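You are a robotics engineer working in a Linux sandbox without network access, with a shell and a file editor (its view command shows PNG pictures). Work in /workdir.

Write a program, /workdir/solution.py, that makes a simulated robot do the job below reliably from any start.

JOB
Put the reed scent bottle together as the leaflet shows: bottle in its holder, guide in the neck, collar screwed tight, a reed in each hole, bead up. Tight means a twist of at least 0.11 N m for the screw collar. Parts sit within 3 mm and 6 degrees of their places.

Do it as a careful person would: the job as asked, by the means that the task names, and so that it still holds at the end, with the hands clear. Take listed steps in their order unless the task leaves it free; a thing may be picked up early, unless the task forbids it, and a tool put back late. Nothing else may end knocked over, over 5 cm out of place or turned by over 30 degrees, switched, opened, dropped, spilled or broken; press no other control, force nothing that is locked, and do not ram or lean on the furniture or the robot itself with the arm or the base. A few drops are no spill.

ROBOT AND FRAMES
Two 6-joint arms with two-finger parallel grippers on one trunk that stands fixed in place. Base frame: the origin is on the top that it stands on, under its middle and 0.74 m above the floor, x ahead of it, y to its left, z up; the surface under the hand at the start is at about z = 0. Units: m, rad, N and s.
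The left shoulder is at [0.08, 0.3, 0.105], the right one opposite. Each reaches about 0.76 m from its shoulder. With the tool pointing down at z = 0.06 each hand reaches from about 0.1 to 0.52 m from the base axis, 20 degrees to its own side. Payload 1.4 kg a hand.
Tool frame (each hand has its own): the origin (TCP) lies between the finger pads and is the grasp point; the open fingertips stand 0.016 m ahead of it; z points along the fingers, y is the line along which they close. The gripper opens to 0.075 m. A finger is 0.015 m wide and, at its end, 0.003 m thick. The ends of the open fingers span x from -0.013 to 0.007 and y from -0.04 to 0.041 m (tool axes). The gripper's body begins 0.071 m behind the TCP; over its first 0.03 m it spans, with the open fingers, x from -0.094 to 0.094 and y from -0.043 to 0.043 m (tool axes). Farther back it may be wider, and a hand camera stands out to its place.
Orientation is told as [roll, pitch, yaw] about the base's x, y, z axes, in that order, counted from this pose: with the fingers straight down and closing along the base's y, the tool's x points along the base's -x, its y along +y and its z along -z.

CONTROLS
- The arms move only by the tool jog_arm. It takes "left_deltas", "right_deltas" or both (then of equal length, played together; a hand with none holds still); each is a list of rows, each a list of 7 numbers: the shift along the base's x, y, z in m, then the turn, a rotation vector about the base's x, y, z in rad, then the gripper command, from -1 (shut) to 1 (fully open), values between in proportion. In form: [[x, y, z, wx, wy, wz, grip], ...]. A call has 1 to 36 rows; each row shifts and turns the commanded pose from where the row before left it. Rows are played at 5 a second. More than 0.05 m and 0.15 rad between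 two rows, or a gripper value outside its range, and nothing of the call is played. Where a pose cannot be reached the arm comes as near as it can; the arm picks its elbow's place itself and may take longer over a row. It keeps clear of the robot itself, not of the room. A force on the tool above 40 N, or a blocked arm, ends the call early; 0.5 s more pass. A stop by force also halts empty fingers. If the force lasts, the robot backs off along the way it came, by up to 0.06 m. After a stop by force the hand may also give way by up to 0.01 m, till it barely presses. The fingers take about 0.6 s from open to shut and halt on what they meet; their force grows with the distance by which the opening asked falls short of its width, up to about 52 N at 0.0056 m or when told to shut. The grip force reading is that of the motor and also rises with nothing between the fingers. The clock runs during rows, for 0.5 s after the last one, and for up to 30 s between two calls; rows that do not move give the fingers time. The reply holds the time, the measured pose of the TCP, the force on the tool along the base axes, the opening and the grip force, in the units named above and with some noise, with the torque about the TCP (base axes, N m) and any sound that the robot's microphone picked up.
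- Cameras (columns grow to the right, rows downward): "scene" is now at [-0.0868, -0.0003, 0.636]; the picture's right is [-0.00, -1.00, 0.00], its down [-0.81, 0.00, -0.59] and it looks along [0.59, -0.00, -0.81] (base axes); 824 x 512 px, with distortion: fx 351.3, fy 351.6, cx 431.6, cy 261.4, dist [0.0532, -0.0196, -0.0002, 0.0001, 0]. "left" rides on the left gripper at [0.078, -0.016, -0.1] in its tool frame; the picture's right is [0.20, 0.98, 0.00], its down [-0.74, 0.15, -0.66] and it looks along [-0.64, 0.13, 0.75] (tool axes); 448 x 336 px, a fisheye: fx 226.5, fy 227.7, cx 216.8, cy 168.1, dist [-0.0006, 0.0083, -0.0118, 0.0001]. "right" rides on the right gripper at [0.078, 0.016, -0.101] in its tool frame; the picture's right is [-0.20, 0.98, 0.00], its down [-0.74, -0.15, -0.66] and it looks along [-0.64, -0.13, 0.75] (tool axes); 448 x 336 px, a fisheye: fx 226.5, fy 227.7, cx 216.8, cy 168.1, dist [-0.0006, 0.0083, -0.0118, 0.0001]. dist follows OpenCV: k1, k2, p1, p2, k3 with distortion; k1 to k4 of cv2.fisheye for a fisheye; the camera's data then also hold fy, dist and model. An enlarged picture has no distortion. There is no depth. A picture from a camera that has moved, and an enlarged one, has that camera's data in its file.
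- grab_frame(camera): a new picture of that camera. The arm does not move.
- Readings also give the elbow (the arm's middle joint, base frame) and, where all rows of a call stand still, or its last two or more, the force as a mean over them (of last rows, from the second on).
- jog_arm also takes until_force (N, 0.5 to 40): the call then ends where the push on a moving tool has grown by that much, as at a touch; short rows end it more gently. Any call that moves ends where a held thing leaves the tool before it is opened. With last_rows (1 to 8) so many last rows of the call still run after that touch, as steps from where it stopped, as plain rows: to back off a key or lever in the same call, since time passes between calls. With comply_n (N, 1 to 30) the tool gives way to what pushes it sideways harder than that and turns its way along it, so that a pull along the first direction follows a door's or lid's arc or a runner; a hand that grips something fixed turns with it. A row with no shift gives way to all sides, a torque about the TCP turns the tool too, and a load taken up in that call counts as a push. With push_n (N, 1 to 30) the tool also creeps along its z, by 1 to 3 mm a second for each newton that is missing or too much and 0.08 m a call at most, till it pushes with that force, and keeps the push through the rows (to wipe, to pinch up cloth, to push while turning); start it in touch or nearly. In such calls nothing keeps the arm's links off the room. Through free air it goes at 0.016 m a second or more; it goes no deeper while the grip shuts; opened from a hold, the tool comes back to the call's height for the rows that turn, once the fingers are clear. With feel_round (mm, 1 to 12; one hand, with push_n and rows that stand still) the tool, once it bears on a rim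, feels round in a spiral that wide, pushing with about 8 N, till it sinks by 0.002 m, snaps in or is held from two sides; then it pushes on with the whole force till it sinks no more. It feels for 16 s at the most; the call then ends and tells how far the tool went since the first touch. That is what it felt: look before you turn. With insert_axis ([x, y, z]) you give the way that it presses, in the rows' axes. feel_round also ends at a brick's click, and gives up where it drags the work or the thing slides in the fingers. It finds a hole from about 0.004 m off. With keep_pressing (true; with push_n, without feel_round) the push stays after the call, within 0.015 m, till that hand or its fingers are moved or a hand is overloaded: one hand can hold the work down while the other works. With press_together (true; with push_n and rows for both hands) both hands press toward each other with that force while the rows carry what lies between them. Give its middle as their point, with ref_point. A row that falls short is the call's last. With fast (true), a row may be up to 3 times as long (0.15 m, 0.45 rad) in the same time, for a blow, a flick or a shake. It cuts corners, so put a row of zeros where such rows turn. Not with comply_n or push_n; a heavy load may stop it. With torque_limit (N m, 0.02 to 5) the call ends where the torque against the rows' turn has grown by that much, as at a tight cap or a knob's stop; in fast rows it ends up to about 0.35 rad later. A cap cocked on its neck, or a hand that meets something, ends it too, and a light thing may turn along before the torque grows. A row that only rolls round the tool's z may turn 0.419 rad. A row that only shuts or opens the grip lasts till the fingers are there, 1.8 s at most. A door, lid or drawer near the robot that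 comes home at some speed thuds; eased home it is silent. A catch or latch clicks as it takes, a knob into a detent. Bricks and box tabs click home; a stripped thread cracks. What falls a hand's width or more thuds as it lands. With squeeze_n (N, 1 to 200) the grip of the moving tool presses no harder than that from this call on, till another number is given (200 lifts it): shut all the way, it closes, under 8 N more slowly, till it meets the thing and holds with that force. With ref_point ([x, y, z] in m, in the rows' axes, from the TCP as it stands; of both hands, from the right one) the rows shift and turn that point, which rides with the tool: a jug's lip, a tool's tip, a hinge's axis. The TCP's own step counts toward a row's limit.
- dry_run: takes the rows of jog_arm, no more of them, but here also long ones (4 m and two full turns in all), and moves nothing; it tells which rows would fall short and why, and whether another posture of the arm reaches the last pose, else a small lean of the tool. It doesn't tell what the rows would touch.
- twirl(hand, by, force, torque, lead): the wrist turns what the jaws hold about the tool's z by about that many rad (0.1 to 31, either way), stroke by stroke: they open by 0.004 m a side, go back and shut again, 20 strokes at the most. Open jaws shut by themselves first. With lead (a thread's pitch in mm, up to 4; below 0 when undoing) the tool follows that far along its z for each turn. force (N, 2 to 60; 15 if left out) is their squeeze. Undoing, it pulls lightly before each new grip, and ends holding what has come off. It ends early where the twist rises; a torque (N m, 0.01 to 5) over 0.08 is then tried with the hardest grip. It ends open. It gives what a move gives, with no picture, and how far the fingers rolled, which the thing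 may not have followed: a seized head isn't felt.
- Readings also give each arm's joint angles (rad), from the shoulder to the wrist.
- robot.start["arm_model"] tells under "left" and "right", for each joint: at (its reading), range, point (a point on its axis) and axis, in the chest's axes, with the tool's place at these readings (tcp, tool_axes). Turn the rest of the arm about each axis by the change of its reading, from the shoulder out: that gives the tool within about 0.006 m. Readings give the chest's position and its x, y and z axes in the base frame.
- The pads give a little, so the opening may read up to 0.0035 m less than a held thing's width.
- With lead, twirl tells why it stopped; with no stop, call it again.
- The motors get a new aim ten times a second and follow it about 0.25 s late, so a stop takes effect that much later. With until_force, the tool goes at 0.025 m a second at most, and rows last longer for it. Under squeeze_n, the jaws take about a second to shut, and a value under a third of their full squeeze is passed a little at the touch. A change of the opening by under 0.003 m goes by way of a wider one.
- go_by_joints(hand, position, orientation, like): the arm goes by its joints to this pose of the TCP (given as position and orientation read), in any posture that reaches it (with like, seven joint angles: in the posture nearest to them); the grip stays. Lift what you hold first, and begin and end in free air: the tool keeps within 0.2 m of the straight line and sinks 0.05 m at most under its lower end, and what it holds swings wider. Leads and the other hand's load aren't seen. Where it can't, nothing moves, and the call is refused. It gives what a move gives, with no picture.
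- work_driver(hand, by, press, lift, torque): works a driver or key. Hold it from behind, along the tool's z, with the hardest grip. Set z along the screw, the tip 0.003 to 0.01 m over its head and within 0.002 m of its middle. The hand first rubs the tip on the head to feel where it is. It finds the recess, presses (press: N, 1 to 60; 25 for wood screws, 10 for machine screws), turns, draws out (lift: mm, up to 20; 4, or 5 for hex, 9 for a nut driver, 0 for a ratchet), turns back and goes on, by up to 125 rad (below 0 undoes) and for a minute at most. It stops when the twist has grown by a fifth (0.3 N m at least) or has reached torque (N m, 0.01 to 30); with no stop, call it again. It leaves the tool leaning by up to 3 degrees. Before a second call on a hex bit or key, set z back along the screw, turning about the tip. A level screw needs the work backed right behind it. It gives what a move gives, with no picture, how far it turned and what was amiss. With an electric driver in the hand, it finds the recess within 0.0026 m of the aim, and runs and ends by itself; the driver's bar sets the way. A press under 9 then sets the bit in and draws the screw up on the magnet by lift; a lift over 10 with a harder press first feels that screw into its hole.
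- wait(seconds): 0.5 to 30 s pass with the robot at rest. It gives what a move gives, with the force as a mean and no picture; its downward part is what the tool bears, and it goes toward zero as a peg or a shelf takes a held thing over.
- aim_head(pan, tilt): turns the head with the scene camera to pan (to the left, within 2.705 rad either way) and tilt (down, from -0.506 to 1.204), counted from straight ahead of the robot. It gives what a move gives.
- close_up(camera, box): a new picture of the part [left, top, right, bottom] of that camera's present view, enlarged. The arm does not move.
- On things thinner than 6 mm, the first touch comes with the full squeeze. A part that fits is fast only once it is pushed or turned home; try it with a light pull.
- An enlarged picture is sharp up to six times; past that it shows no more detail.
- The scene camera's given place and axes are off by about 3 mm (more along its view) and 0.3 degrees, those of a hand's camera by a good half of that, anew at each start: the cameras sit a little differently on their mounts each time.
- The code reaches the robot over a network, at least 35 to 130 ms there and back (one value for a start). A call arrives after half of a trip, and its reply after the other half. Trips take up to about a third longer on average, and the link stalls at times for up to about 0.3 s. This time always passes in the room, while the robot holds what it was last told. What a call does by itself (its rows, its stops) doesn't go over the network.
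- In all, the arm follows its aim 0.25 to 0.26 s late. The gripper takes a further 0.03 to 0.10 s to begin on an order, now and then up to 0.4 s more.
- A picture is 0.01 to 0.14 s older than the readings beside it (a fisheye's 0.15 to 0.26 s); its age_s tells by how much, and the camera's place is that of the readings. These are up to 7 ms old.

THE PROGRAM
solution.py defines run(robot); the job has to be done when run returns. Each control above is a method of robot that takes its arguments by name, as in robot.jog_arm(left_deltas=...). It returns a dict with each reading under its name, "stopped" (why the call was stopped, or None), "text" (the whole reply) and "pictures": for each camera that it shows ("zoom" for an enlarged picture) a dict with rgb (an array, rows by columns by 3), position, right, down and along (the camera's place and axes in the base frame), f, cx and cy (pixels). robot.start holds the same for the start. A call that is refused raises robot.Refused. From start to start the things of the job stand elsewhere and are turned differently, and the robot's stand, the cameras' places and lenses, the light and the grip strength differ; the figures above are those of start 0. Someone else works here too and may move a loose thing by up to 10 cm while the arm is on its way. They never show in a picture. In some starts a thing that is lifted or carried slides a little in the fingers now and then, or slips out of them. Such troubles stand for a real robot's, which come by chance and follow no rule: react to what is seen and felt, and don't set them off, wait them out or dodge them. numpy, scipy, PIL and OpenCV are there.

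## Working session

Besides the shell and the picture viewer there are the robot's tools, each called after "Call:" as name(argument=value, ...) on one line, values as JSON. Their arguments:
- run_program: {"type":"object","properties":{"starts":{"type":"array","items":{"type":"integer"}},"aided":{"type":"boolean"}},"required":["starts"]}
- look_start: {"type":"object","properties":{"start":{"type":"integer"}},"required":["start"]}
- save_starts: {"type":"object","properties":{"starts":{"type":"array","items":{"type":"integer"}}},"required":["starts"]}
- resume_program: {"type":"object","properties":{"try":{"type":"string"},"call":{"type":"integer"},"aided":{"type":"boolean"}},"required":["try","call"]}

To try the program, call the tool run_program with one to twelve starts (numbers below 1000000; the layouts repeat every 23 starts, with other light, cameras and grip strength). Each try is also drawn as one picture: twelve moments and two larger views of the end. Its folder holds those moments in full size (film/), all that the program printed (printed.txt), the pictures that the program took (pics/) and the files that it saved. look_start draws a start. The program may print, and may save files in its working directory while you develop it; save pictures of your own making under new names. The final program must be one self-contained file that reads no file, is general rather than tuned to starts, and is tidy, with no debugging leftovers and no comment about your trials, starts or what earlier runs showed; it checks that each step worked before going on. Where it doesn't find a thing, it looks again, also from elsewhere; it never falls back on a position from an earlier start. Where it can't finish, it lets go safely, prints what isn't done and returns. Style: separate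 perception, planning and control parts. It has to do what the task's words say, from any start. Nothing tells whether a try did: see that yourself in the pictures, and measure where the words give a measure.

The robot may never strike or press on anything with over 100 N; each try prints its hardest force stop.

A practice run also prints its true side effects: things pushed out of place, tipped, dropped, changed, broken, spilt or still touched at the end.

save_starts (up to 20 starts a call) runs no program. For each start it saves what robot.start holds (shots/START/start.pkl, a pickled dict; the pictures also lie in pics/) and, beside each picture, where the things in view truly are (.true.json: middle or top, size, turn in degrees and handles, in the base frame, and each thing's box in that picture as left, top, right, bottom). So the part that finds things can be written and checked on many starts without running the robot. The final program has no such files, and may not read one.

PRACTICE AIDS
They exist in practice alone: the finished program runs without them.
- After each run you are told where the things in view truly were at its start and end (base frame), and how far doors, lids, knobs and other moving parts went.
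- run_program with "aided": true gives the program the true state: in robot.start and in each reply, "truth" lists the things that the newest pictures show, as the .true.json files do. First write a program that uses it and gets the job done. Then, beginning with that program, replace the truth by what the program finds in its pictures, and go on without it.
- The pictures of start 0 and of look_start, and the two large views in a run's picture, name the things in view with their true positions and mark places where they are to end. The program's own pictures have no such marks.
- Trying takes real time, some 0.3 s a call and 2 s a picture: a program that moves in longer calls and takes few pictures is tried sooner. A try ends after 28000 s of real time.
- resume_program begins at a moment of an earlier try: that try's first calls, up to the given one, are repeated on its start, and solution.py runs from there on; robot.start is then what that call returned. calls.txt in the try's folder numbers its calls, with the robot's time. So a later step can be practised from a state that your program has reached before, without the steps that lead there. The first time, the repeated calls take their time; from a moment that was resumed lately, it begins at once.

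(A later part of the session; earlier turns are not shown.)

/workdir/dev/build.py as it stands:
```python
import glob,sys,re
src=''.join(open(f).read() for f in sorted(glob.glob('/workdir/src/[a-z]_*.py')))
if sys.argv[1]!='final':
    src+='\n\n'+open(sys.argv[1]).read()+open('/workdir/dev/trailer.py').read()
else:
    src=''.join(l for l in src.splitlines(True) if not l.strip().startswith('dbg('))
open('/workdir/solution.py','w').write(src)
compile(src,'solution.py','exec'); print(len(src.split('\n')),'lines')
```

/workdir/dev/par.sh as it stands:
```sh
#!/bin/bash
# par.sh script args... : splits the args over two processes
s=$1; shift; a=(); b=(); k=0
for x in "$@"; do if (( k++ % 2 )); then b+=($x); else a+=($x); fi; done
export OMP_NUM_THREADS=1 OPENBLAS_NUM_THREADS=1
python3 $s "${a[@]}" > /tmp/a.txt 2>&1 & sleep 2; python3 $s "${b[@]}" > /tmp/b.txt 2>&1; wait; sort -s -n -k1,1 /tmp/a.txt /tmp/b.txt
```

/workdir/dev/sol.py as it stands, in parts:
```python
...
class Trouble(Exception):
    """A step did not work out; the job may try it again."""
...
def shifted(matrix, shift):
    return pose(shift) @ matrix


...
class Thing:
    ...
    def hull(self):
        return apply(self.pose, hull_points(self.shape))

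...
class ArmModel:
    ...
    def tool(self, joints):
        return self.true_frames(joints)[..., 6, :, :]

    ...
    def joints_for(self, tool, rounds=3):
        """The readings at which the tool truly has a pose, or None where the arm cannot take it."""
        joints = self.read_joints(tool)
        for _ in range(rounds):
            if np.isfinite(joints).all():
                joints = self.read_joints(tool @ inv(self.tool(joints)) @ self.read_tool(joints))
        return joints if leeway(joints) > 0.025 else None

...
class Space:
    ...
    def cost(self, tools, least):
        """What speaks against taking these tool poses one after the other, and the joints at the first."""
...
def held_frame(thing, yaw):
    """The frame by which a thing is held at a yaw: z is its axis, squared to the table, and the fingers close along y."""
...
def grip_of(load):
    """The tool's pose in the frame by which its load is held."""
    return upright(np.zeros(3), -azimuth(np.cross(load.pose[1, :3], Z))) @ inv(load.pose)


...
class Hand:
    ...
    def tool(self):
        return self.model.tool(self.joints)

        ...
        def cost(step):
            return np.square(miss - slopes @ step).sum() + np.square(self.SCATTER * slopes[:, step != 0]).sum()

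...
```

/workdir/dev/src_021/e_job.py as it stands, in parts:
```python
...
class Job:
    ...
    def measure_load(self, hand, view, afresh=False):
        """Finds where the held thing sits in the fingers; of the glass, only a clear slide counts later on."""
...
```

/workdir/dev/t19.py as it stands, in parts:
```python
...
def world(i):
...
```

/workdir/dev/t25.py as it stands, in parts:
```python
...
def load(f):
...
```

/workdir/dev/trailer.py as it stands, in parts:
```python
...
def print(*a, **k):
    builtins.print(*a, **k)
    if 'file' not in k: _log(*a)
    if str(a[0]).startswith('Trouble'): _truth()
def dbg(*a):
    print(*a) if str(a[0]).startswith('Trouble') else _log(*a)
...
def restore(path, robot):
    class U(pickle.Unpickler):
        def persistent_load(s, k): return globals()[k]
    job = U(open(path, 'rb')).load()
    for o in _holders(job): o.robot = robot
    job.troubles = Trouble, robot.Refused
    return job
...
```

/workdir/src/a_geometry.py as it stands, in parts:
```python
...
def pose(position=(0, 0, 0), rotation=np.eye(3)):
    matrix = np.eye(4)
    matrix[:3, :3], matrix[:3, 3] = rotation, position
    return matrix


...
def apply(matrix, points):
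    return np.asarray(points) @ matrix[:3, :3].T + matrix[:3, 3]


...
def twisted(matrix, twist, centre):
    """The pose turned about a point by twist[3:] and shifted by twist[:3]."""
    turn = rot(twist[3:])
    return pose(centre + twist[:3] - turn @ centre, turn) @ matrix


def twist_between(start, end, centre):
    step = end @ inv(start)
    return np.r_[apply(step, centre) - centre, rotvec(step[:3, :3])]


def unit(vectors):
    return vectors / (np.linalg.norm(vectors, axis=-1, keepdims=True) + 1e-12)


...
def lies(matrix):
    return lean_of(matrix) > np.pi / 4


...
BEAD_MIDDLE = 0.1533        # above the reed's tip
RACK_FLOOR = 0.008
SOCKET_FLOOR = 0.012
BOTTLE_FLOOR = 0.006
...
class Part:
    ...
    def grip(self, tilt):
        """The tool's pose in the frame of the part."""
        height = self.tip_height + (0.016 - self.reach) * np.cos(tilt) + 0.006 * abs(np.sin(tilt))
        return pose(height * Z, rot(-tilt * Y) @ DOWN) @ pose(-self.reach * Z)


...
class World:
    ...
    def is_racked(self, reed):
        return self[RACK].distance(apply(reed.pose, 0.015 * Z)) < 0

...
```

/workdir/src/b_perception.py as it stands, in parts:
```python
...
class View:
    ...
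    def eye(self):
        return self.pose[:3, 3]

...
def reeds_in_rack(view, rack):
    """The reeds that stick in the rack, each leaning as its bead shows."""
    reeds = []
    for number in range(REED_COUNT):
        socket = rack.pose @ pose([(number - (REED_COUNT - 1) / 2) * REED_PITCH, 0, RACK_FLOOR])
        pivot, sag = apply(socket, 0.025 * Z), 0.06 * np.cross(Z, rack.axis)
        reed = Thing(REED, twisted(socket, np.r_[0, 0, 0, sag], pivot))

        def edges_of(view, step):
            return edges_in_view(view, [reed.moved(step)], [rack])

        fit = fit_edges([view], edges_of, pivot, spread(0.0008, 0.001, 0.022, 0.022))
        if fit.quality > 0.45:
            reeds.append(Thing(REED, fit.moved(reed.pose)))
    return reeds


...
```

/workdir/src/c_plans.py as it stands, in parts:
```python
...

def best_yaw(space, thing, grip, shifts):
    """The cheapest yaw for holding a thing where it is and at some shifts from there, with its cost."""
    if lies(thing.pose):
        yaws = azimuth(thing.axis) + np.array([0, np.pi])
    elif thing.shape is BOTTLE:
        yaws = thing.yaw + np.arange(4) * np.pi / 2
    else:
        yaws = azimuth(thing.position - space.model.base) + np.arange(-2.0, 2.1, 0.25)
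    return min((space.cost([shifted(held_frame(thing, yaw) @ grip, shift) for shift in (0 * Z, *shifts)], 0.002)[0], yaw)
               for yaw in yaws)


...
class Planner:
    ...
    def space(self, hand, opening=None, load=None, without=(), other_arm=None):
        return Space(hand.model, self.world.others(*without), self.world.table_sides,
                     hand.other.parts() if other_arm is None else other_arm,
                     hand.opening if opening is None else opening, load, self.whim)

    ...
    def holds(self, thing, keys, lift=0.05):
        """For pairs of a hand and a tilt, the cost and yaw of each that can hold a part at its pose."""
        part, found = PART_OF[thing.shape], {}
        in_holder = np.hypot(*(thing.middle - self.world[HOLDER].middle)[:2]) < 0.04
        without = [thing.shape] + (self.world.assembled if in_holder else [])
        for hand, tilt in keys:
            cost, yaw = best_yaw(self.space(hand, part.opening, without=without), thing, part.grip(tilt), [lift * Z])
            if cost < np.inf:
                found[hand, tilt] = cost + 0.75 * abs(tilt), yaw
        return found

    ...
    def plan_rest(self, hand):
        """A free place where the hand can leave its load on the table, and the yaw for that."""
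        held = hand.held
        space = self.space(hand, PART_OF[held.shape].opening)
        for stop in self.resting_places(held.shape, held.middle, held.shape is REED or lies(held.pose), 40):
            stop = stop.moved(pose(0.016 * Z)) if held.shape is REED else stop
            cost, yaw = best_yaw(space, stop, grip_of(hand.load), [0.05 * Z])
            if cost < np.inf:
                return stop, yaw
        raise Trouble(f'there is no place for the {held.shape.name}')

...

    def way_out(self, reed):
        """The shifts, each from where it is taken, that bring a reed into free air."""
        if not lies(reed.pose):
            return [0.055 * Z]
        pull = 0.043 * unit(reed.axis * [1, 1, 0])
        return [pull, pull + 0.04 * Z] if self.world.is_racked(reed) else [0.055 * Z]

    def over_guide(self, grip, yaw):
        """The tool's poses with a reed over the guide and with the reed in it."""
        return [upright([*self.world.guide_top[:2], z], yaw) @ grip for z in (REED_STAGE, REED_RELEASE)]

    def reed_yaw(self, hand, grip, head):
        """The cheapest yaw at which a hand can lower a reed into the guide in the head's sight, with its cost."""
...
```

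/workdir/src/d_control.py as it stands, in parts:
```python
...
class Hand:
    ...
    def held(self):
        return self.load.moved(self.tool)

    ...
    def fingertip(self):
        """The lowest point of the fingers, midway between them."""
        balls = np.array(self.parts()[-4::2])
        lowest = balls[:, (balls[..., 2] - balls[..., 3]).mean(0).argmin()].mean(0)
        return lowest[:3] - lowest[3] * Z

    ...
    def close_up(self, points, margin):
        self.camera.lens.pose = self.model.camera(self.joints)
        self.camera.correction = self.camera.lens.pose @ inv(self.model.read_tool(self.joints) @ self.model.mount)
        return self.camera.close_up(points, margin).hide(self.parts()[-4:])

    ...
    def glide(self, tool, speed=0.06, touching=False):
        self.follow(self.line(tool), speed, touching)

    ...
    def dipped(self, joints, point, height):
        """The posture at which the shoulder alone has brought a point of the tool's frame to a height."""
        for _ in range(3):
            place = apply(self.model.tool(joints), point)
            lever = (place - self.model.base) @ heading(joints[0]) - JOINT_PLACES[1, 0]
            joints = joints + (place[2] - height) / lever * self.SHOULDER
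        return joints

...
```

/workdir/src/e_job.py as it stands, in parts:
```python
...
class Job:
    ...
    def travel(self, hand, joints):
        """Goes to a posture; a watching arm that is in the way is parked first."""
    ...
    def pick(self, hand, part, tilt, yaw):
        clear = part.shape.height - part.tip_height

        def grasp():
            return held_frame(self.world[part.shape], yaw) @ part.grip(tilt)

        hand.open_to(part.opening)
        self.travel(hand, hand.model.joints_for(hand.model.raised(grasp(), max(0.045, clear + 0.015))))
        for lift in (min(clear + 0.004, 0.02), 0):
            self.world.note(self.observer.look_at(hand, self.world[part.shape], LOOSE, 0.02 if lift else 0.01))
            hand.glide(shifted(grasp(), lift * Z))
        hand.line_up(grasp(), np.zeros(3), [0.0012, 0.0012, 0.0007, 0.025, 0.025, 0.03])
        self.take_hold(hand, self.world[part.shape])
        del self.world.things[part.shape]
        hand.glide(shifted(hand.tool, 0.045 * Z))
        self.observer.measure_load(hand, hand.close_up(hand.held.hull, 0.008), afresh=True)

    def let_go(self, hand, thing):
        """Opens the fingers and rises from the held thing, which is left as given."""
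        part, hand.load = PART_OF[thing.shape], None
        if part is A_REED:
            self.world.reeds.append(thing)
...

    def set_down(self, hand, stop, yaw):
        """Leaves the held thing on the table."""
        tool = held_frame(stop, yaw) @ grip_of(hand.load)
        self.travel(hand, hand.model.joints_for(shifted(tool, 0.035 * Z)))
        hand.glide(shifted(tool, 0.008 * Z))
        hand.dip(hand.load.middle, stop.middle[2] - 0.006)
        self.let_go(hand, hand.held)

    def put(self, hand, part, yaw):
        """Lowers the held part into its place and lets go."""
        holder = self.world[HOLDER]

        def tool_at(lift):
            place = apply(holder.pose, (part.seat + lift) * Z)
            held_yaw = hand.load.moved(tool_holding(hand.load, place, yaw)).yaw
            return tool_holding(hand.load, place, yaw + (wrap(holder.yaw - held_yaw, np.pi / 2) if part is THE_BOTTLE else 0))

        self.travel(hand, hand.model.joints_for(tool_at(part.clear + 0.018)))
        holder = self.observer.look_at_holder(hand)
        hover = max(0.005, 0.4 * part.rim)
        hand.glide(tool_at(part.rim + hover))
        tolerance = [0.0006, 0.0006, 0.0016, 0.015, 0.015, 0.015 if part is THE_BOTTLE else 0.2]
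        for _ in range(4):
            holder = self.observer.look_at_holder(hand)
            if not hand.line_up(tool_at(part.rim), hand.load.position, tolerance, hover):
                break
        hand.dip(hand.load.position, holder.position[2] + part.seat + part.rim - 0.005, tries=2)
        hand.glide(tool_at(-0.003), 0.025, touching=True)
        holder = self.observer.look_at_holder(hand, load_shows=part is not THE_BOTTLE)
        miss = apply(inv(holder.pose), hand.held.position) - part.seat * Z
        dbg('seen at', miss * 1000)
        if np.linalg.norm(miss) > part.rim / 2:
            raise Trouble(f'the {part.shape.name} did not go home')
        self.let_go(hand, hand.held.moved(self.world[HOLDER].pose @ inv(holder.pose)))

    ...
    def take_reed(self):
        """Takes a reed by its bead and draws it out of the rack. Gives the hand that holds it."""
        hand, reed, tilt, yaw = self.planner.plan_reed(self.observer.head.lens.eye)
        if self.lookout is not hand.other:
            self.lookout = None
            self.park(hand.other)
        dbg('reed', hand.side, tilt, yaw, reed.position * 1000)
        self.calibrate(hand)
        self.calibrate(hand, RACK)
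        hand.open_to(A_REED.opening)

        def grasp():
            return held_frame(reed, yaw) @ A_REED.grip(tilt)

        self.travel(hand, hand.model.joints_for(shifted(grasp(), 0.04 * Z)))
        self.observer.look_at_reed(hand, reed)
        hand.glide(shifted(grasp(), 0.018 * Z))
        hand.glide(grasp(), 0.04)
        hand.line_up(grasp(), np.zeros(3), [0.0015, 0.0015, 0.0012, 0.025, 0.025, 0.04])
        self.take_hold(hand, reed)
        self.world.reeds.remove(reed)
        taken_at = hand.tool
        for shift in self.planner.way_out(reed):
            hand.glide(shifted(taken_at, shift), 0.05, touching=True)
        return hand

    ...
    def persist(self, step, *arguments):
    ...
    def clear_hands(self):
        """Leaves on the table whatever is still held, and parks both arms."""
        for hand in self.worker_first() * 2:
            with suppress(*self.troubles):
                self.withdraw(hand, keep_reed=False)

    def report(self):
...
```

```bash
cd /workdir; python3 - <<'E'
p='src/e_job.py'; s=open(p).read()
s=s.replace("""        del self.world.things[part.shape]
        hand.glide(shifted(hand.tool, 0.045 * Z))
        self.observer.measure_load(hand, hand.close_up(hand.held.hull, 0.008), afresh=True)
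""","""        del self.world.things[part.shape]
        as_taken = hand.load
        hand.glide(shifted(hand.tool, 0.045 * Z))
        self.observer.measure_load(hand, hand.close_up(hand.held.hull, 0.008), afresh=True)
        if np.linalg.norm(hand.load.middle - as_taken.middle) > 0.012:
            self.lay_down(hand)
            raise Trouble(f'the {part.shape.name} has slid in the fingers')
""")
old=s[s.index("    def set_down(self"):s.index("    def put(self")]
new='''    def lay_down(self, hand):
        """Lowers the held thing straight onto the table and lets go."""
        for height, speed in ((0.008, 0.06), (-0.005, 0.025)):
            lowest = min(hand.held.hull[:, 2].min(), hand.fingertip[2] - 0.008)
            hand.glide(shifted(hand.tool, (height - lowest) * Z), speed, touching=height < 0)
        self.let_go(hand, hand.held)

    def set_down(self, hand, stop, yaw):
        """Leaves the held thing at a place on the table."""
        self.travel(hand, hand.model.joints_for(shifted(held_frame(stop, yaw) @ grip_of(hand.load), 0.035 * Z)))
        self.lay_down(hand)

'''
s=s.replace(old,new)
open(p,'w').write(s)
p='src/d_control.py'; s=open(p).read()
s=s.replace("""            joints = joints + (place[2] - height) / lever * self.SHOULDER
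""","""            if lever < 0.08:
                raise Trouble(f'the work is too near the {self.side} shoulder')
            joints = joints + (place[2] - height) / lever * self.SHOULDER
""")
open(p,'w').write(s)
E
grep -n "reed\|Trouble\|STOP" runs/024_start65/log.txt | tail -40; ls runs/024_start65 runs/024_start65/film; tail -30 runs/024_start65/moves.txt | cut -c1-220
```

```text
22:[21 24s] reeds 5 5
164:[167 352s] reeds 5 5
166:[167 352s] take_reed
168:[167 352s] reed right 1.5 -0.002209172558865742 [ 132.7 -241.7   30.8]
171:[171 377s]   stem 090_stem_look_at_reed q 1.00 n 53 [ 0.  -2.7  0.   0.   0.   0.3] sd [ 3.   0.3  1.  20.  19.9  5.1] tip [ 0.  -2.7  0. ]
175:[176 390s] bring_reed right
184:[186 417s]   stem 093_stem_measure_reed_over q 1.00 n 83 [-0.7 -1.  -0.   8.4  3.8  0. ] sd [0.2 0.2 0.2 2.2 2.4 1. ] tip [-1.3  0.3  0. ]
185:[187 420s] set_down right reed 
186:[190 434s] jog_arm STOPPED stopped in row 14 (right hand): the force on the tool passed its limit at 44 N (the readings are from after the stop); the commanded pose is now the measured one []
188:[194 448s] set_down right reed 
189:[197 455s] jog_arm STOPPED stopped in row 12 (right hand): the force on the tool passed its limit at 43 N (the readings are from after the stop); the commanded pose is now the measured one []
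191:[198 455s]    truth bottle [0.25, -0.078, 0.056] -89.0 0; guide [0.25, -0.078, 0.102] -36.0 0; reed [0.239, -0.199, 0.068] -92.0 91; reed [0.297, -0.263, 0.025] 10.0 94; reed [0.33, -0.255, 0.026] -163.0 93; reed [0.363, -0.253, 0.026] 9.0 94; reed [0.395, -0.245, 0.026] 8.0 93; collar [0.25, -0.078, 0.098] -68.0 0; rack [0.319, -0.181, 0.03] 7.0 90; holder [0.25, -0.079, 0.016] -90.0 0; leaflet [0.522, -0.112, 0.133] -81.0 0;
192:[198 455s] Not done: the guide holds only 0 of the 5 reeds; the right hand still holds the reed.
runs/024_start65:
calls.txt
dbg
film
film.png
log.txt
moves.txt
pics
printed.txt
solution.py
state_tight.pkl

runs/024_start65/film:
00_0s.png
01_21s.png
02_42s.png
03_72s.png
04_96s.png
05_116s.png
06_154s.png
07_195s.png
08_250s.png
09_331s.png
10_385s.png
11_455s.png
141 right 1 28 want [ -298.2     4.8     5.5    -9.1    -1.1 -2991.3] miss [  0.2   4.5  -4.4   1.1   5.6 -12.4] bias [ 3.3 -3.2 -2.9  0.6  3.7  0.6] fr [ 5.7 22.2 18.9 25.4 19.1 16.6] F [-0.1, -1.1, 0.0]
144 right 0 23 want [ 300.8   -0.1   -1.6    1.     6.  2986. ] miss [ 3.2  1.4 -3.1  1.2 -8.7  0.3] bias [ 3.8 -2.9 -3.1  1.   0.2  0.7] fr [ 6.1 22.  18.8 25.2 18.4 16.7] F [0.0, 0.4, 0.7]
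147 right 1 22 want [ -252.7   121.5  -133.     11.6    -8.6 -2260.6] miss [ -1.4   1.7  -5.9  10.8   8.1 -21.8] bias [ 3.8 -2.9 -3.1  1.   0.2  0.7] fr [ 6.1 22.  18.8 25.2 18.4 16.7] F [0.2, 0.1, -0.3]
148 right 1 2 want [ -5.3  -3.   -0.2   9.8   8.1 -57.9] miss [  0.6  -2.7  -0.6   6.5   8.9 -25.9] bias [ 3.8 -2.9 -3.1  1.   0.2  0.7] fr [ 6.1 22.  18.8 25.2 18.4 16.7] F [0.6, -0.2, -0.4]
149 right 1 2 want [ -3.2  -7.5   5.3   5.5   8.9 -62.1] miss [  0.5  -1.1  -3.2   6.6   8.7 -21.8] bias [ 3.8 -2.9 -3.1  1.   0.2  0.7] fr [ 6.1 22.  18.8 25.2 18.4 16.7] F [-0.5, -0.6, 0.1]
150 right 1 2 want [ -3.1  -6.    2.9   5.6   8.7 -58.2] miss [  0.8  -1.4  -2.4   5.2   9.9 -18.2] bias [ 3.8 -2.9 -3.1  1.   0.2  0.7] fr [ 6.1 22.  18.8 25.2 18.4 16.7] F [0.1, -0.7, 0.1]
151 right 1 2 want [ -2.7  -6.5   3.8   4.2   9.9 -54.6] miss [ -1.3  -0.4  -2.2   5.6   9.8 -23. ] bias [ 3.8 -2.9 -3.1  1.   0.2  0.7] fr [ 6.1 22.  18.8 25.2 18.4 16.7] F [0.4, -1.6, -0.4]
152 right 1 2 want [ -4.7  -5.7   4.1   4.5   9.8 -59.6] miss [ -0.   -3.3   0.5   3.1   7.8 -30.4] bias [ 3.8 -2.9 -3.1  1.   0.2  0.7] fr [ 6.1 22.  18.8 25.2 18.4 16.7] F [0.5, -1.0, -0.4]
153 right 1 2 want [ -3.3  -8.7   7.    2.1   7.8 -67.1] miss [ -1.2  -4.3   1.5   1.9   9.9 -25.2] bias [ 3.8 -2.9 -3.1  1.   0.2  0.7] fr [ 6.1 22.  18.8 25.2 18.4 16.7] F [0.9, -0.5, 0.5]
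154 right 1 2 want [ -4.3  -9.9   8.1   0.9   9.9 -62.2] miss [  0.5  -3.4   0.3   4.    8.3 -29.9] bias [ 3.8 -2.9 -3.1  1.   0.2  0.7] fr [ 6.1 22.  18.8 25.2 18.4 16.7] F [0.6, -1.1, 0.3]
155 right 1 2 want [ -2.4  -9.1   7.    3.    8.3 -67. ] miss [ -0.4  -4.6   2.1   4.9   9.1 -50. ] bias [ 3.8 -2.9 -3.1  1.   0.2  0.7] fr [ 6.1 22.  18.8 25.2 18.4 16.7] F [0.6, -0.5, 0.1]
157 right 0 6 want [  -0.8    1.7 -160.7  159.    -0.     0.8] miss [  1.5   0.5 -10.9   7.6  -0.7   0.4] bias [ 3.8 -2.8 -7.7  4.8  0.2  0.7] fr [ 6.1 22.1 19.5 25.9 18.4 16.7] F [0.0, 0.1, -0.4]
158 right 0 18 want [-1498.5  -452.7  -220.9  -124.2   -48.4  1042.8] miss [-3.9  6.7 16.2 -9.5  6.9 -0.1] bias [ 3.  -0.8  0.1  1.1  2.4  0.7] fr [ 6.6 21.3 18.8 26.7 17.6 16.6] F [-0.6, 0.1, 0.5]
170 right 0 15 want [ 967.8  410.1  602.2 -131.5   73.9 -209.7] miss [ 4.5 -4.9  1.9 -1.4 -6.3 -0.6] bias [ 3.9 -1.8  0.5  0.8  0.6  0.5] fr [ 7.3 20.6 19.1 26.9 16.9 16.7] F [-0.2, 0.0, -0.1]
172 right 0 4 want [ -5.2  16.5  69.3 -90.   -6.9   7.2] miss [-1.4 -4.9  2.1 -4.4 -6.2 -5.5] bias [ 3.6 -2.8  0.9 -0.1 -1.1 -0.7] fr [ 7.5 19.8 19.4 27.5 17.6 16. ] F [0.3, 0.7, 0.2]
173 right 0 5 want [ -1.2  19.7  49.9 -76.8  -6.2  -5.8] miss [ 3.4 -4.  -2.9  1.5 -4.  -3.3] bias [ 4.3 -3.6  0.3  0.2 -2.2 -1.3] fr [ 7.  19.2 19.  27.3 18.4 16.4] F [-1.2, -0.8, -1.1]
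175 right 1 8 want [ -23.6  150.7 -189.7   39.2   -1.8   23.5] miss [ -3.7  -1.2  -3.5 -48.6   1.9   7.4] bias [ 4.3 -3.6  0.3  0.2 -2.2 -1.3] fr [ 7.  19.2 19.  27.3 18.4 16.4] F [-2.6, 1.5, 0.4]
176 right 1 6 want [  -4.2  -44.2 -112.8  103.8    1.8    7.9] miss [ -1.7 -16.   -4.4  -9.5   1.4   6.1] bias [ 4.3 -3.6  0.3  0.2 -2.2 -1.3] fr [ 7.  19.2 19.  27.3 18.4 16.4] F [0.4, -0.4, -0.9]
177 right 0 29 want [  660.1 -1028.3   654.6 -1272.2    33.    158.8] miss [ 5.9  4.   2.1 -3.7 -5.6  1.5] bias [ 5.8 -2.8  0.7 -0.5 -4.  -0.9] fr [ 7.8 18.6 19.3 27.9 17.6 16.6] F [-0.3, 0.9, 0.0]
179 left 0 20 want [-1466.9   515.8   -40.2    -2.5  -755.8 -1091.6] miss [-1.4  0.  17.5  7.2  6.5  2.7] bias [-0.3 -3.8  6.1 -1.  -1.4  1.3] fr [ 8.4 17.9 16.9 22.9 17.4 12.3] F [-0.3, 0.5, -0.7]
183 right 0 11 want [ -18.5   91.4 -218.4  301.4   26.3  -23.1] miss [  2.4  -6.  -10.7   5.5  -2.7   3.5] bias [ 6.5 -4.4 -3.7  0.8 -4.6 -0.1] fr [ 7.3 17.9 20.  28.6 17.2 15.9] F [0.5, -0.1, -0.9]
184 right 0 12 want [  26.2 -227.8   65.8  150.9  -26.    -1.4] miss [  7.6   5.   -0.4   3.2 -12.5   4.1] bias [  9.   -3.4  -3.8   1.5 -10.1   0.8] fr [ 8.  17.1 20.  29.1 18.  15.3] F [0.1, -0.4, -0.2]
187 right 1 7 want [  -2.1   74.7 -187.2  112.6    2.1    0.4] miss [10.7  4.2 -5.2 -0.7 -8.7 -0.2] bias [  9.   -3.4  -3.8   1.5 -10.1   0.8] fr [ 8.  17.1 20.  29.1 18.  15.3] F [-0.4, -0.9, -1.3]
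188 right 0 25 want [-526.3 1208.  -436.3  803.3  -17.1 -254.5] miss [ -9.4  17.5  28.5 -30.3  19.6  -0.4] bias [ 5.4  5.1  6.2 -8.5 -0.1  0.7] fr [ 8.8 17.9 19.2 28.3 17.2 15.3] F [0.2, -1.0, 4.2]
189 right 0 5 want [  -9.1   46.5   98.6 -129.5   19.6   -0.7] miss [ 12.9  61.8  64.4 -98.3 -18.3  -0.3] bias [ 11.1  15.1  16.2 -18.5  -9.1   0.7] fr [ 8.  18.6 20.  29.1 16.5 15.3] F [7.0, -2.5, 24.5]
191 left 1 6 want [  40.5   27.4 -160.3  110.6 -104.6  -10. ] miss [-1.6 -0.5 13.1 -6.3  4.4 -3.2] bias [-0.3 -3.8  6.1 -1.  -1.4  1.3] fr [ 8.4 17.9 16.9 22.9 17.4 12.3] F [0.6, -0.6, 1.1]
192 left 0 20 want [1419.3 -528.1  235.  -107.   870.3 1103.3] miss [ 30.1   0.   13.7  -7.5 -24.8  -5.7] bias [  9.7  -3.8  12.3  -3.5 -11.4  -0.1] fr [ 9.2 17.9 17.6 23.7 16.6 11.6] F [0.5, -0.4, 0.0]
193 right 1 5 want [  12.7 -107.   -48.6   58.8  -27.6  -20.1] miss [ -3.1 -14.9 -22.   14.5   0.5   0.7] bias [ 11.1  15.1  16.2 -18.5  -9.1   0.7] fr [ 8.  18.6 20.  29.1 16.5 15.3] F [1.2, -0.6, 0.8]
195 right 0 4 want [  3.3  89.2  68.2 -92.2   0.7  20.8] miss [ -7.   22.3  13.3 -28.1  -0.8  -1.1] bias [  8.5  25.1  22.2 -28.5  -9.1   0.5] fr [ 7.3 19.4 20.7 29.8 16.5 15.2] F [2.0, -1.1, 12.0]
196 right 0 5 want [  -6.6   51.3   83.4 -127.3   -0.7   -1.5] miss [   2.4   57.4   63.5 -112.9  -15.5   -0.2] bias [  9.2  35.1  32.2 -38.5  -9.1   0.5] fr [ 6.8 20.1 21.5 30.6 16.5 15.2] F [6.4, -2.3, 29.1]
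```

```bash
cd /workdir; python3 - <<'E'
p='src/c_plans.py'; s=open(p).read()
s=s.replace('''def best_yaw(space, thing, grip, shifts):
    """The cheapest yaw for holding a thing where it is and at some shifts from there, with its cost."""''','''def best_yaw(space, thing, grip, steps):
    """The cheapest yaw for holding a thing where it is and at some steps from there, with its cost."""''')
s=s.replace("""    return min((space.cost([shifted(held_frame(thing, yaw) @ grip, shift) for shift in (0 * Z, *shifts)], 0.002)[0], yaw)
               for yaw in yaws)""","""    return min((space.cost([step @ held_frame(thing, yaw) @ grip for step in (np.eye(4), *steps)], 0.002)[0], yaw)
               for yaw in yaws)""")
s=s.replace("thing, part.grip(tilt), [lift * Z])","thing, part.grip(tilt), [pose(lift * Z)])")
s=s.replace("grip_of(hand.load), [0.05 * Z])","grip_of(hand.load), [pose(0.05 * Z)])")
old=s[s.index("    def way_out(self"):s.index("    def over_guide(self")]
new='''    def way_out(self, reed):
        """The steps, each from where it is taken, that bring a reed into free air.

        In a rack that lies on its side a reed sags, and would jam unless it is levelled first.
        """
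        if not (lies(reed.pose) and self.world.is_racked(reed)):
            return [pose(0.055 * Z)]
        out = unit(reed.axis * [1, 1, 0])
        level = twisted(np.eye(4), np.r_[0, 0, 0, REED_SAG * np.cross(out, Z)], apply(reed.pose, 0.018 * Z))
        return [shifted(level, shift) for shift in (0 * Z, 0.055 * out, 0.055 * out + 0.04 * Z)]

'''
s=s.replace(old,new)
open(p,'w').write(s)
p='src/e_job.py'; s=open(p).read()
s=s.replace("""        for shift in self.planner.way_out(reed):
            hand.glide(shifted(taken_at, shift), 0.05, touching=True)
""","""        for step in self.planner.way_out(reed):
            hand.glide(step @ taken_at, 0.05, touching=True)
            dbg('  drawn', twist_between(hand.tool, step @ taken_at, hand.tool[:3, 3]) * 1000)
""")
open(p,'w').write(s)
p='src/a_geometry.py'; s=open(p).read()
s=s.replace("RACK_FLOOR = 0.008\n","REED_SAG = 0.06             # in a rack that lies on its side\nRACK_FLOOR = 0.008\n")
open(p,'w').write(s)
p='src/b_perception.py'; s=open(p).read()
s=s.replace("0.06 * np.cross(Z, rack.axis)","REED_SAG * np.cross(Z, rack.axis)")
open(p,'w').write(s)
E
grep -n CHECKPOINT runs/024_start65/log.txt; sed -n 160,170p runs/024_start65/calls.txt | cut -c1-150
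cat > dev/m_res.py <<'E'
TRACED=['first_survey','calibrate','pick','put','set_down','park','tighten','recover','take_reed','bring_reed','settle_reed']
def MAIN(robot):
    job=restore('/workdir/runs/024_start65/state_tight.pkl',robot)
    try:
        while len(job.world.placed)<5: job.persist(job.place_reed)
    except job.troubles as t: print('Giving up',t)
    job.clear_hands(); job.report()
E
python3 dev/build.py dev/m_res.py; cd dev; timeout 200 python3 t33.py 19
```

```text
165:[167 352s] CHECKPOINT tight
160 352.9 s close_up
161 353.4 s close_up
162 355.0 s grab_frame
163 357.8 s close_up
164 363.1 s close_up
165 364.9 s grab_frame
166 365.0 s close_up
167 366.1 s close_up
168 369.3 s jog_arm
169 372.6 s jog_arm
170 377.0 s jog_arm
2651 lines
19 21s 252 [np.float64(0.8), np.float64(0.8)] br0.15 gr0.30 cr0.15 rr1.50    0.13 0.2 rr1.50    0.14 0.2 rr1.50    0.18 0.2 rr1.50    0.20 0.2 rr1.50    0.23 0.2
```

Call:
resume_program(try="024_start65", call=167, aided=true)

```text
start 65: the program ran to its end; ended at 684 s after 157 calls; force stops 0; side effects: none; picture: runs/025_start65/film.png
truly, at the start (base frame, m): diffuser bottle middle [0.221, 0.086, 0.044], turned -118.0 degrees; reed guide middle [0.187, 0.192, 0.011], turned 21.0 degrees; diffuser reed middle [0.214, -0.245, 0.027], turned -89.0 degrees; diffuser reed middle [0.214, -0.279, 0.027], turned -92.0 degrees; diffuser reed middle [0.213, -0.313, 0.027], turned 95.0 degrees; diffuser reed middle [0.213, -0.347, 0.027], turned -92.0 degrees; diffuser reed middle [0.212, -0.38, 0.027], turned -89.0 degrees; screw collar middle [0.121, 0.013, 0.01], turned -39.0 degrees; leaflet middle [0.484, -0.117, 0.133], turned -80.0 degrees; reed rack middle [0.146, -0.312, 0.03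], turned -91.0 degrees; bottle holder middle [0.25, -0.08, 0.016], turned -90.0 degrees
truly, at the end (base frame, m): diffuser bottle middle [0.25, -0.08, 0.056], turned -92.0 degrees; reed guide middle [0.25, -0.08, 0.102], turned -42.0 degrees; diffuser reed middle [0.241, -0.085, 0.099], turned -59.0 degrees; diffuser reed middle [0.253, -0.09, 0.099], turned -23.0 degrees; diffuser reed middle [0.254, -0.071, 0.099], turned 70.0 degrees; diffuser reed middle [0.261, -0.081, 0.099], turned -26.0 degrees; diffuser reed middle [0.242, -0.073, 0.098], turned -72.0 degrees; screw collar middle [0.25, -0.08, 0.098], turned -70.0 degrees; reed rack middle [0.146, -0.312, 0.03], turned -91.0 degrees
Done: the reed scent bottle is put together.
```

```bash
cd /workdir; cut -c1-200 runs/025_start65/log.txt | grep -v "guide q" | head -120
```

```text
[0 0s] take_reed
[0 0s] park left
[0 0s] reed right 1.5 -0.002209172558865742 [ 132.7 -241.7   30.8]
[0 0s] calibrate right
[0 0s] calibrate right 
[4 374s]   stem 001_stem_look_at_reed q 1.00 n 54 [ 0.  -2.6  0.   0.2  0.4  3.9] sd [ 3.   0.3  1.  20.  19.9  5. ] tip [ 0.  -3.2  0.1]
[4 374s]   bead q 0.81 [-0.1 -0.3 -0.2  0.2 -6.3 -4.1]
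[6 379s]   line_up 0 calls [ 1.1 -0.3  0.8 -3.2 -6.1 -2. ] -> [ 1.1 -0.3  0.8 -3.2 -6.1 -2. ]
[7 381s]   grip width 10.3 force 7.4
[8 383s]   drawn [-0.3 -0.2  1.   0.7 -5.6  0.9]
[9 387s]   drawn [ 0.  -0.8 -1.  -1.7  0.5 -2.1]
[10 389s]   drawn [  0.2  -0.3   2.9   1.  -15.6  -0.1]
[10 389s] bring_reed right
[10 389s]   approach cost 0.14
[10 389s]   hole 1 yaw 0.87 flaws 0.36 [31.8 31.8 17.2]
[14 407s]   fit 002_holder_register q 0.80 n 287 [ -1.4  -0.4  -1.4   2.9   7.  -10. ] sd [0.1 0.2 0.2 1.7 1.  2.3]
[16 407s]   stem 003_stem_measure q 1.00 n 81 [ -2.8  -0.1   0.8 -18.1 -15.7  -0. ] sd [0.2 0.2 0.5 2.3 2.4 1. ] tip [-0.4 -2.9  0.8]
[20 414s]   stem 004_stem_measure_reed_over q 1.00 n 80 [-0.2 -0.2 -0.   4.5  0.   0. ] sd [0.2 0.2 0.2 2.3 2.3 1. ] tip [-0.2  0.5  0. ]
[23 419s]   line_up 3 calls [ -1.8  -0.1   0.   27.4 -33.1   4.3] -> [-0.4 -0.9  0.  -4.3 -2.2 -6.6]
[25 419s]   stem 005_stem_measure_reed_over q 1.00 n 80 [ 0.1 -0.5 -0.   1.2 -2.8 -0. ] sd [0.2 0.2 0.2 2.4 2.3 1. ] tip [ 0.5 -0.3  0. ]
[25 419s]   line_up 0 calls [-0.9 -0.6  0.  -5.5  0.6 -6.5] -> [-0.9 -0.6  0.  -5.5  0.6 -6.5]
[28 422s]   stem 006_stem_measure_reed_over q 1.00 n 78 [ 0.6  0.6 -0.  -7.3  8.6 -0. ] sd [0.2 0.2 0.2 2.3 2.6 1. ] tip [-0.8 -0.5  0.1]
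[28 422s]   in hole [0.6 0.6 9.8] lean 0.044
[31 431s] settle_reed right  
[33 431s]   stem 007_stem_look_at_hole q 1.00 n 31 [  0.1   0.4   0.  -31.1   7.9   0. ] sd [ 0.5  0.3  0.1 10.8 24.3  1. ] tip [-0.6 -2.5  0. ]
[33 431s]   stem 008_stem_look_at_hole q 1.00 n 31 [-0.2  0.  -0.   4.9 17.7 -0. ] sd [0.2 0.2 0.1 8.9 9.3 1. ] tip [-1.8  0.5  0. ]
[33 431s] take_reed
[33 431s] reed right 1.5 -0.014995843436985906 [ 131.9 -275.4   30.6]
[33 431s] calibrate right
[33 431s] calibrate right 
[36 439s]   stem 009_stem_look_at_reed q 1.00 n 53 [-0.  -3.6  0.   0.   0.1  0.5] sd [ 3.   0.3  1.  20.  19.9  5.2] tip [-0.  -3.7  0.1]
[36 439s]   bead q 0.78 [ 0.5 -0.3 -0.  -0.2 -4.2 -3.4]
[42 449s]   line_up 4 calls [-2.  -0.6 -1.1  3.2  7.3 -4.1] -> [ 1.4 -0.8  0.1  4.9 -2.7 -5.3]
[43 451s]   grip width 10.2 force 9.0
[44 453s]   drawn [ -0.1  -1.4   3.    0.4 -10.8  -4.1]
[45 456s]   drawn [ 0.1 -1.4 -2.3 -1.1  0.3 -2.1]
[46 459s]   drawn [  1.5  -1.2   3.7   0.4 -17.9  -4.1]
[46 459s] bring_reed right
[46 459s]   approach cost 0.17
[46 459s]   hole 2 yaw 0.86 flaws 0.31 [31.8 31.8 17.2]
[49 466s]   stem 010_stem_measure q 0.99 n 85 [ -2.    0.4  -0.9 -22.3 -11.2   0. ] sd [0.2 0.2 0.5 2.3 2.2 1. ] tip [-0.3 -3.  -0.9]
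[53 472s]   stem 011_stem_measure_reed_over q 0.82 n 67 [ 0.4 -0.7 -0.   2.3 -3.1  0. ] sd [0.2 0.2 0.2 2.4 2.4 1. ] tip [ 0.8 -0.4  0. ]
[55 476s]   line_up 2 calls [ -2.4   0.3   0.   19.9 -23.7   3.2] -> [ -0.4  -0.2   0.   -3.8   2.7 -10.5]
[57 476s]   stem 012_stem_measure_reed_over q 0.81 n 66 [-0.9  0.2 -0.   2.8  1.9  0. ] sd [0.2 0.2 0.2 2.4 2.3 1. ] tip [-1.2  0.7  0. ]
[57 476s]   line_up 0 calls [  0.9  -0.8   0.   -6.6   0.8 -10.5] -> [  0.9  -0.8   0.   -6.6   0.8 -10.5]
[60 480s]   stem 013_stem_measure_reed_over q 0.78 n 61 [ 1.   0.2 -0.  -0.4 -2.7  0. ] sd [0.2 0.2 0.2 2.5 2.5 1. ] tip [ 1.5  0.2 -0. ]
[60 480s]   in hole [-0.5  0.8  8.7] lean 0.027
[63 489s] settle_reed right  
[65 489s]   stem 014_stem_look_at_hole q 0.74 n 23 [ -0.1  -0.2   0.  -12.6   3.2   0. ] sd [ 0.5  0.3  0.1 13.8 24.4  1. ] tip [-0.4 -1.4  0. ]
[65 489s]   stem 015_stem_look_at_hole q 1.00 n 30 [ 0.7 -0.2  0.   9.2 35.9 -0. ] sd [ 0.2  0.2  0.1 12.5  9.5  1. ] tip [-2.7  0.7  0.1]
[65 489s] take_reed
[65 489s] reed right 1.5 0.0016852285936510788 [ 130.  -377.5   30.3]
[65 489s] calibrate right
[65 489s] calibrate right 
[68 498s]   stem 016_stem_look_at_reed q 1.00 n 53 [ 0.  -5.1  0.1  0.   0.1  0.6] sd [ 3.   0.3  1.  20.  19.9  5.1] tip [ 0.  -5.2  0.1]
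[68 498s]   bead q 0.85 [ 1.4 -0.2 -0.1 -0.1 -6.1 -2.2]
[70 503s]   line_up 0 calls [-1.  -0.1 -1.   6.6  2.9 -3.6] -> [-1.  -0.1 -1.   6.6  2.9 -3.6]
[71 505s]   grip width 9.9 force 26.4
[72 507s]   drawn [ -0.1  -0.4   2.2   5.6 -11.3  -0.2]
[73 510s]   drawn [-2.3 -1.  -1.9  6.2  6.7 -3.2]
[74 513s]   drawn [ -1.3  -0.8   2.8   1.  -11.4  -4.1]
[74 513s] bring_reed right
[74 513s]   approach cost 0.17
[74 513s]   hole 0 yaw 0.86 flaws 0.31 [31.8 31.8 17.2]
[78 523s]   stem 017_stem_measure q 0.99 n 87 [ -2.8  -0.5  -1.6 -18.   -8.3  -0. ] sd [0.2 0.2 0.5 2.2 2.1 1. ] tip [-1.5 -3.3 -1.6]
[82 529s]   stem 018_stem_measure_reed_over q 1.00 n 84 [ 0.7 -0.5 -0.   1.  -5.2 -0. ] sd [0.2 0.2 0.2 2.1 2.4 1. ] tip [ 1.5 -0.3  0. ]
[84 533s]   line_up 2 calls [ -0.4  -0.    0.   30.9 -26.5  -7.8] -> [ 0.   0.3 -0.  -2.6 -1.4 -7.5]
[86 533s]   stem 019_stem_measure_reed_over q 1.00 n 84 [ 0.   0.1  0.   0.  -0.   0. ] sd [0.2 0.2 0.2 2.1 2.4 1. ] tip [0.  0.1 0. ]
[86 533s]   line_up 0 calls [ 0.   0.2 -0.  -2.6 -1.4 -7.5] -> [ 0.   0.2 -0.  -2.6 -1.4 -7.5]
[89 537s]   stem 020_stem_measure_reed_over q 1.00 n 81 [-0.6  0.4  0.   2.  -1.4  0. ] sd [0.2 0.2 0.2 2.1 2.5 1. ] tip [-0.3  0.7 -0. ]
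[89 537s]   in hole [0.3 0.3 6.8] lean 0.022
[92 546s] settle_reed right  
[94 546s]   fit 021_guide_guide_in q 0.67 n 77 [ -0.2  -0.3  -0.    0.    0.  -38.1] sd [ 0.1  0.1  0.1  1.   1.  10.7]
[94 546s]   fit 022_guide_fit_any_yaw q 0.85 n 99 [-0.2 -0.3 -0.   0.1  0.  90.2] sd [0.1 0.  0.1 1.  1.  6.3]
[94 546s]   fit 023_guide_fit_any_yaw q 0.85 n 100 [ -0.2  -0.3  -0.    0.1   0.  -48.3] sd [0.1 0.  0.1 1.  1.  6.2]
[94 546s]   stem 024_stem_look_at_hole q 1.00 n 31 [  0.1   0.3   0.  -36.    7.8   0. ] sd [ 0.5  0.2  0.1 10.3 24.5  1. ] tip [-0.7 -3.1  0.1]
[94 546s]   stem 025_stem_look_at_hole q 1.00 n 31 [ -0.6   0.1  -0.   -3.3 -16.6   0. ] sd [0.2 0.2 0.1 8.9 9.4 1. ] tip [ 1.  -0.2  0. ]
[94 546s] take_reed
[94 546s] reed right 1.5 -0.00584175886222201 [ 130.7 -343.4   30.4]
[94 546s] calibrate right
[94 546s] calibrate right 
[97 556s]   stem 026_stem_look_at_reed q 1.00 n 52 [-0.  -4.5  0.1 -0.1 -0.3 -3.1] sd [ 3.   0.3  1.  20.  19.9  5.2] tip [-0.  -4.1  0. ]
[97 556s]   bead q 0.88 [ 1.  -0.2  0.2 -0.5 -6.  -1.8]
[99 561s]   line_up 0 calls [-0.2 -0.1 -0.5  8.4 -0.  -4.5] -> [-0.2 -0.1 -0.5  8.4 -0.  -4.5]
[100 564s]   grip width 10.5 force 7.1
[101 566s]   drawn [-0.1 -1.3  2.6 -4.3 -7.3 -5.1]
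[102 569s]   drawn [-3.2 -1.3 -2.9  0.1  8.7 -7.2]
[103 571s]   drawn [-0.9 -1.4  3.2 -4.3 -8.2 -5.1]
[103 571s] bring_reed right
[103 571s]   approach cost 0.23
[103 571s]   hole 3 yaw 0.86 flaws 0.32 [31.8 31.8 17.2]
[107 581s]   stem 027_stem_measure q 0.99 n 86 [ -1.5   1.   -3.3  26.3 -50.7   0. ] sd [0.2 0.2 0.5 2.3 2.1 1. ] tip [ 6.3  5.  -3. ]
[111 587s]   stem 028_stem_measure_reed_over q 1.00 n 83 [ 0.7 -1.  -0.   4.8 -2.5  0. ] sd [0.2 0.2 0.2 2.2 2.3 1. ] tip [ 1.  -0.2  0. ]
[115 594s]   line_up 4 calls [ -0.7  -0.1   0.   20.8 -27.3  -4.7] -> [-0.6 -0.8  0.  -3.1 -0.4 -5.5]
[117 594s]   stem 029_stem_measure_reed_over q 1.00 n 82 [-0.4 -0.4 -0.   2.  -0.4  0. ] sd [0.2 0.2 0.2 2.2 2.4 1. ] tip [-0.3 -0.1  0. ]
[117 594s]   line_up 0 calls [-0.2 -0.7  0.  -5.  -0.  -5.5] -> [-0.2 -0.7  0.  -5.  -0.  -5.5]
[120 598s]   stem 030_stem_measure_reed_over q 0.86 n 72 [-0.2  1.1 -0.  -2.3  4.2 -0. ] sd [0.2 0.2 0.2 2.4 2.6 1. ] tip [-0.8  0.8  0. ]
[120 598s]   in hole [-0.5  0.7  9.2] lean 0.035
[123 607s] settle_reed right  
[125 607s]   stem 031_stem_look_at_hole q 1.00 n 31 [-0.2 -0.7  0.   3.1 -0.7  0. ] sd [ 0.5  0.3  0.1 10.4 24.5  1. ] tip [-0.1 -0.4  0. ]
[125 607s]   stem 032_stem_look_at_hole q 0.52 n 16 [ -0.1   0.    0.   -4.5 -19.5  -0. ] sd [0.3 0.2 0.1 9.  9.6 1. ] tip [ 1.8 -0.4  0. ]
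[125 607s] take_reed
[125 607s] reed right 1.5 -0.01567768377170051 [ 131.2 -309.3   30.6]
[125 607s] calibrate right
[125 607s] calibrate right 
[128 616s]   stem 033_stem_look_at_reed q 1.00 n 54 [-0.  -3.2  0.   0.2  0.4  4. ] sd [ 3.   0.3  1.  20.  19.9  5. ] tip [-0.  -3.9  0.1]
[128 616s]   bead q 0.87 [ 0.6 -0.3 -0.1 -0.5 -6.2 -4.1]
[130 620s]   line_up 0 calls [0.1 0.1 1.1 3.7 5.3 1.8] -> [0.1 0.1 1.1 3.7 5.3 1.8]
[131 622s]   grip width 9.8 force 25.2
[132 624s]   drawn [ -0.4  -0.    3.3   0.7 -13.1  -0.1]
[133 628s]   drawn [-2.5 -0.5 -3.4  3.5  8.8 -6.2]
[134 630s]   drawn [ -0.    0.5   3.3  -1.2 -11.1  -0.1]
[134 630s] bring_reed right
[134 630s]   approach cost 0.24
[134 630s]   hole 4 yaw 0.86 flaws 0.32 [31.8 31.8 17.2]
[137 639s]   stem 034_stem_measure q 1.00 n 87 [ -2.9   0.1  -1.3 -25.5 -10.5  -0. ] sd [0.2 0.2 0.5 2.2 2.1 1. ] tip [-1.3 -3.8 -1.2]
[141 645s]   fit 035_guide_guide_in q 0.82 n 79 [-0.   0.  -0.   0.   0.  -1.2] sd [0.1 0.1 0.1 1.  1.  7.4]
[141 645s]   fit 036_guide_fit_any_yaw q 0.63 n 62 [-0.1 -0.   0.   0.   0.  65.4] sd [ 0.1  0.1  0.1  1.   1.  15. ]
[141 645s]   fit 037_guide_fit_any_yaw q 0.82 n 79 [-0.   0.  -0.   0.   0.  -1.2] sd [0.1 0.1 0.1 1.  1.  7.4]
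[141 645s]   stem 038_stem_measure_reed_over q 0.89 n 78 [ 1.3 -0.4  0.   2.  -0.9  0. ] sd [0.2 0.2 0.2 2.2 2.4 1. ] tip [ 1.4 -0.1  0. ]
```

View /workdir/runs/025_start65/film.png

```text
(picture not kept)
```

```bash
cd /workdir; python3 dev/build.py dev/m1.py; cd dev; timeout 500 ./par.sh t33.py 9 11 15 3 | cut -c1-200
```

```text
2646 lines
3 23s 232 [np.float64(0.8), np.float64(0.8)] br0.00 gr0.15 cr0.15 rr0.75  0.01 0.6 rr0.75  0.03 0.6 rl0.90  0.00 1.9 rl1.05  0.06 1.6 rl1.05  0.10 1.6
9 19s 232 [np.float64(0.8), np.float64(0.8)] bl0.00 gl0.15 cl0.15 rr0.90  -0.2 0.2 rr0.90  -0.2 0.2 rr0.90  -0.2 0.2 rr0.90  -0.2 0.2 rr0.90  -0.1 0.2
11 28s 229 [np.float64(0.4), np.float64(0.8)] br0.00 gr0.15 cr0.15 rr0.90  -0.0 1.6 rr0.90  -0.0 1.6 rr0.90  0.00 1.6 rr0.90  0.03 1.6 rr0.90  0.05 1.6
15 27s 239 [np.float64(0.5), np.float64(0.8)] br0.15 gr0.30 cr0.15 rr0.90  -0.1 1.0 rr0.90  -0.0 1.0 rr0.90  -0.0 1.0 rr0.90  -0.0 1.0 rr0.90  0.00 1.0
```

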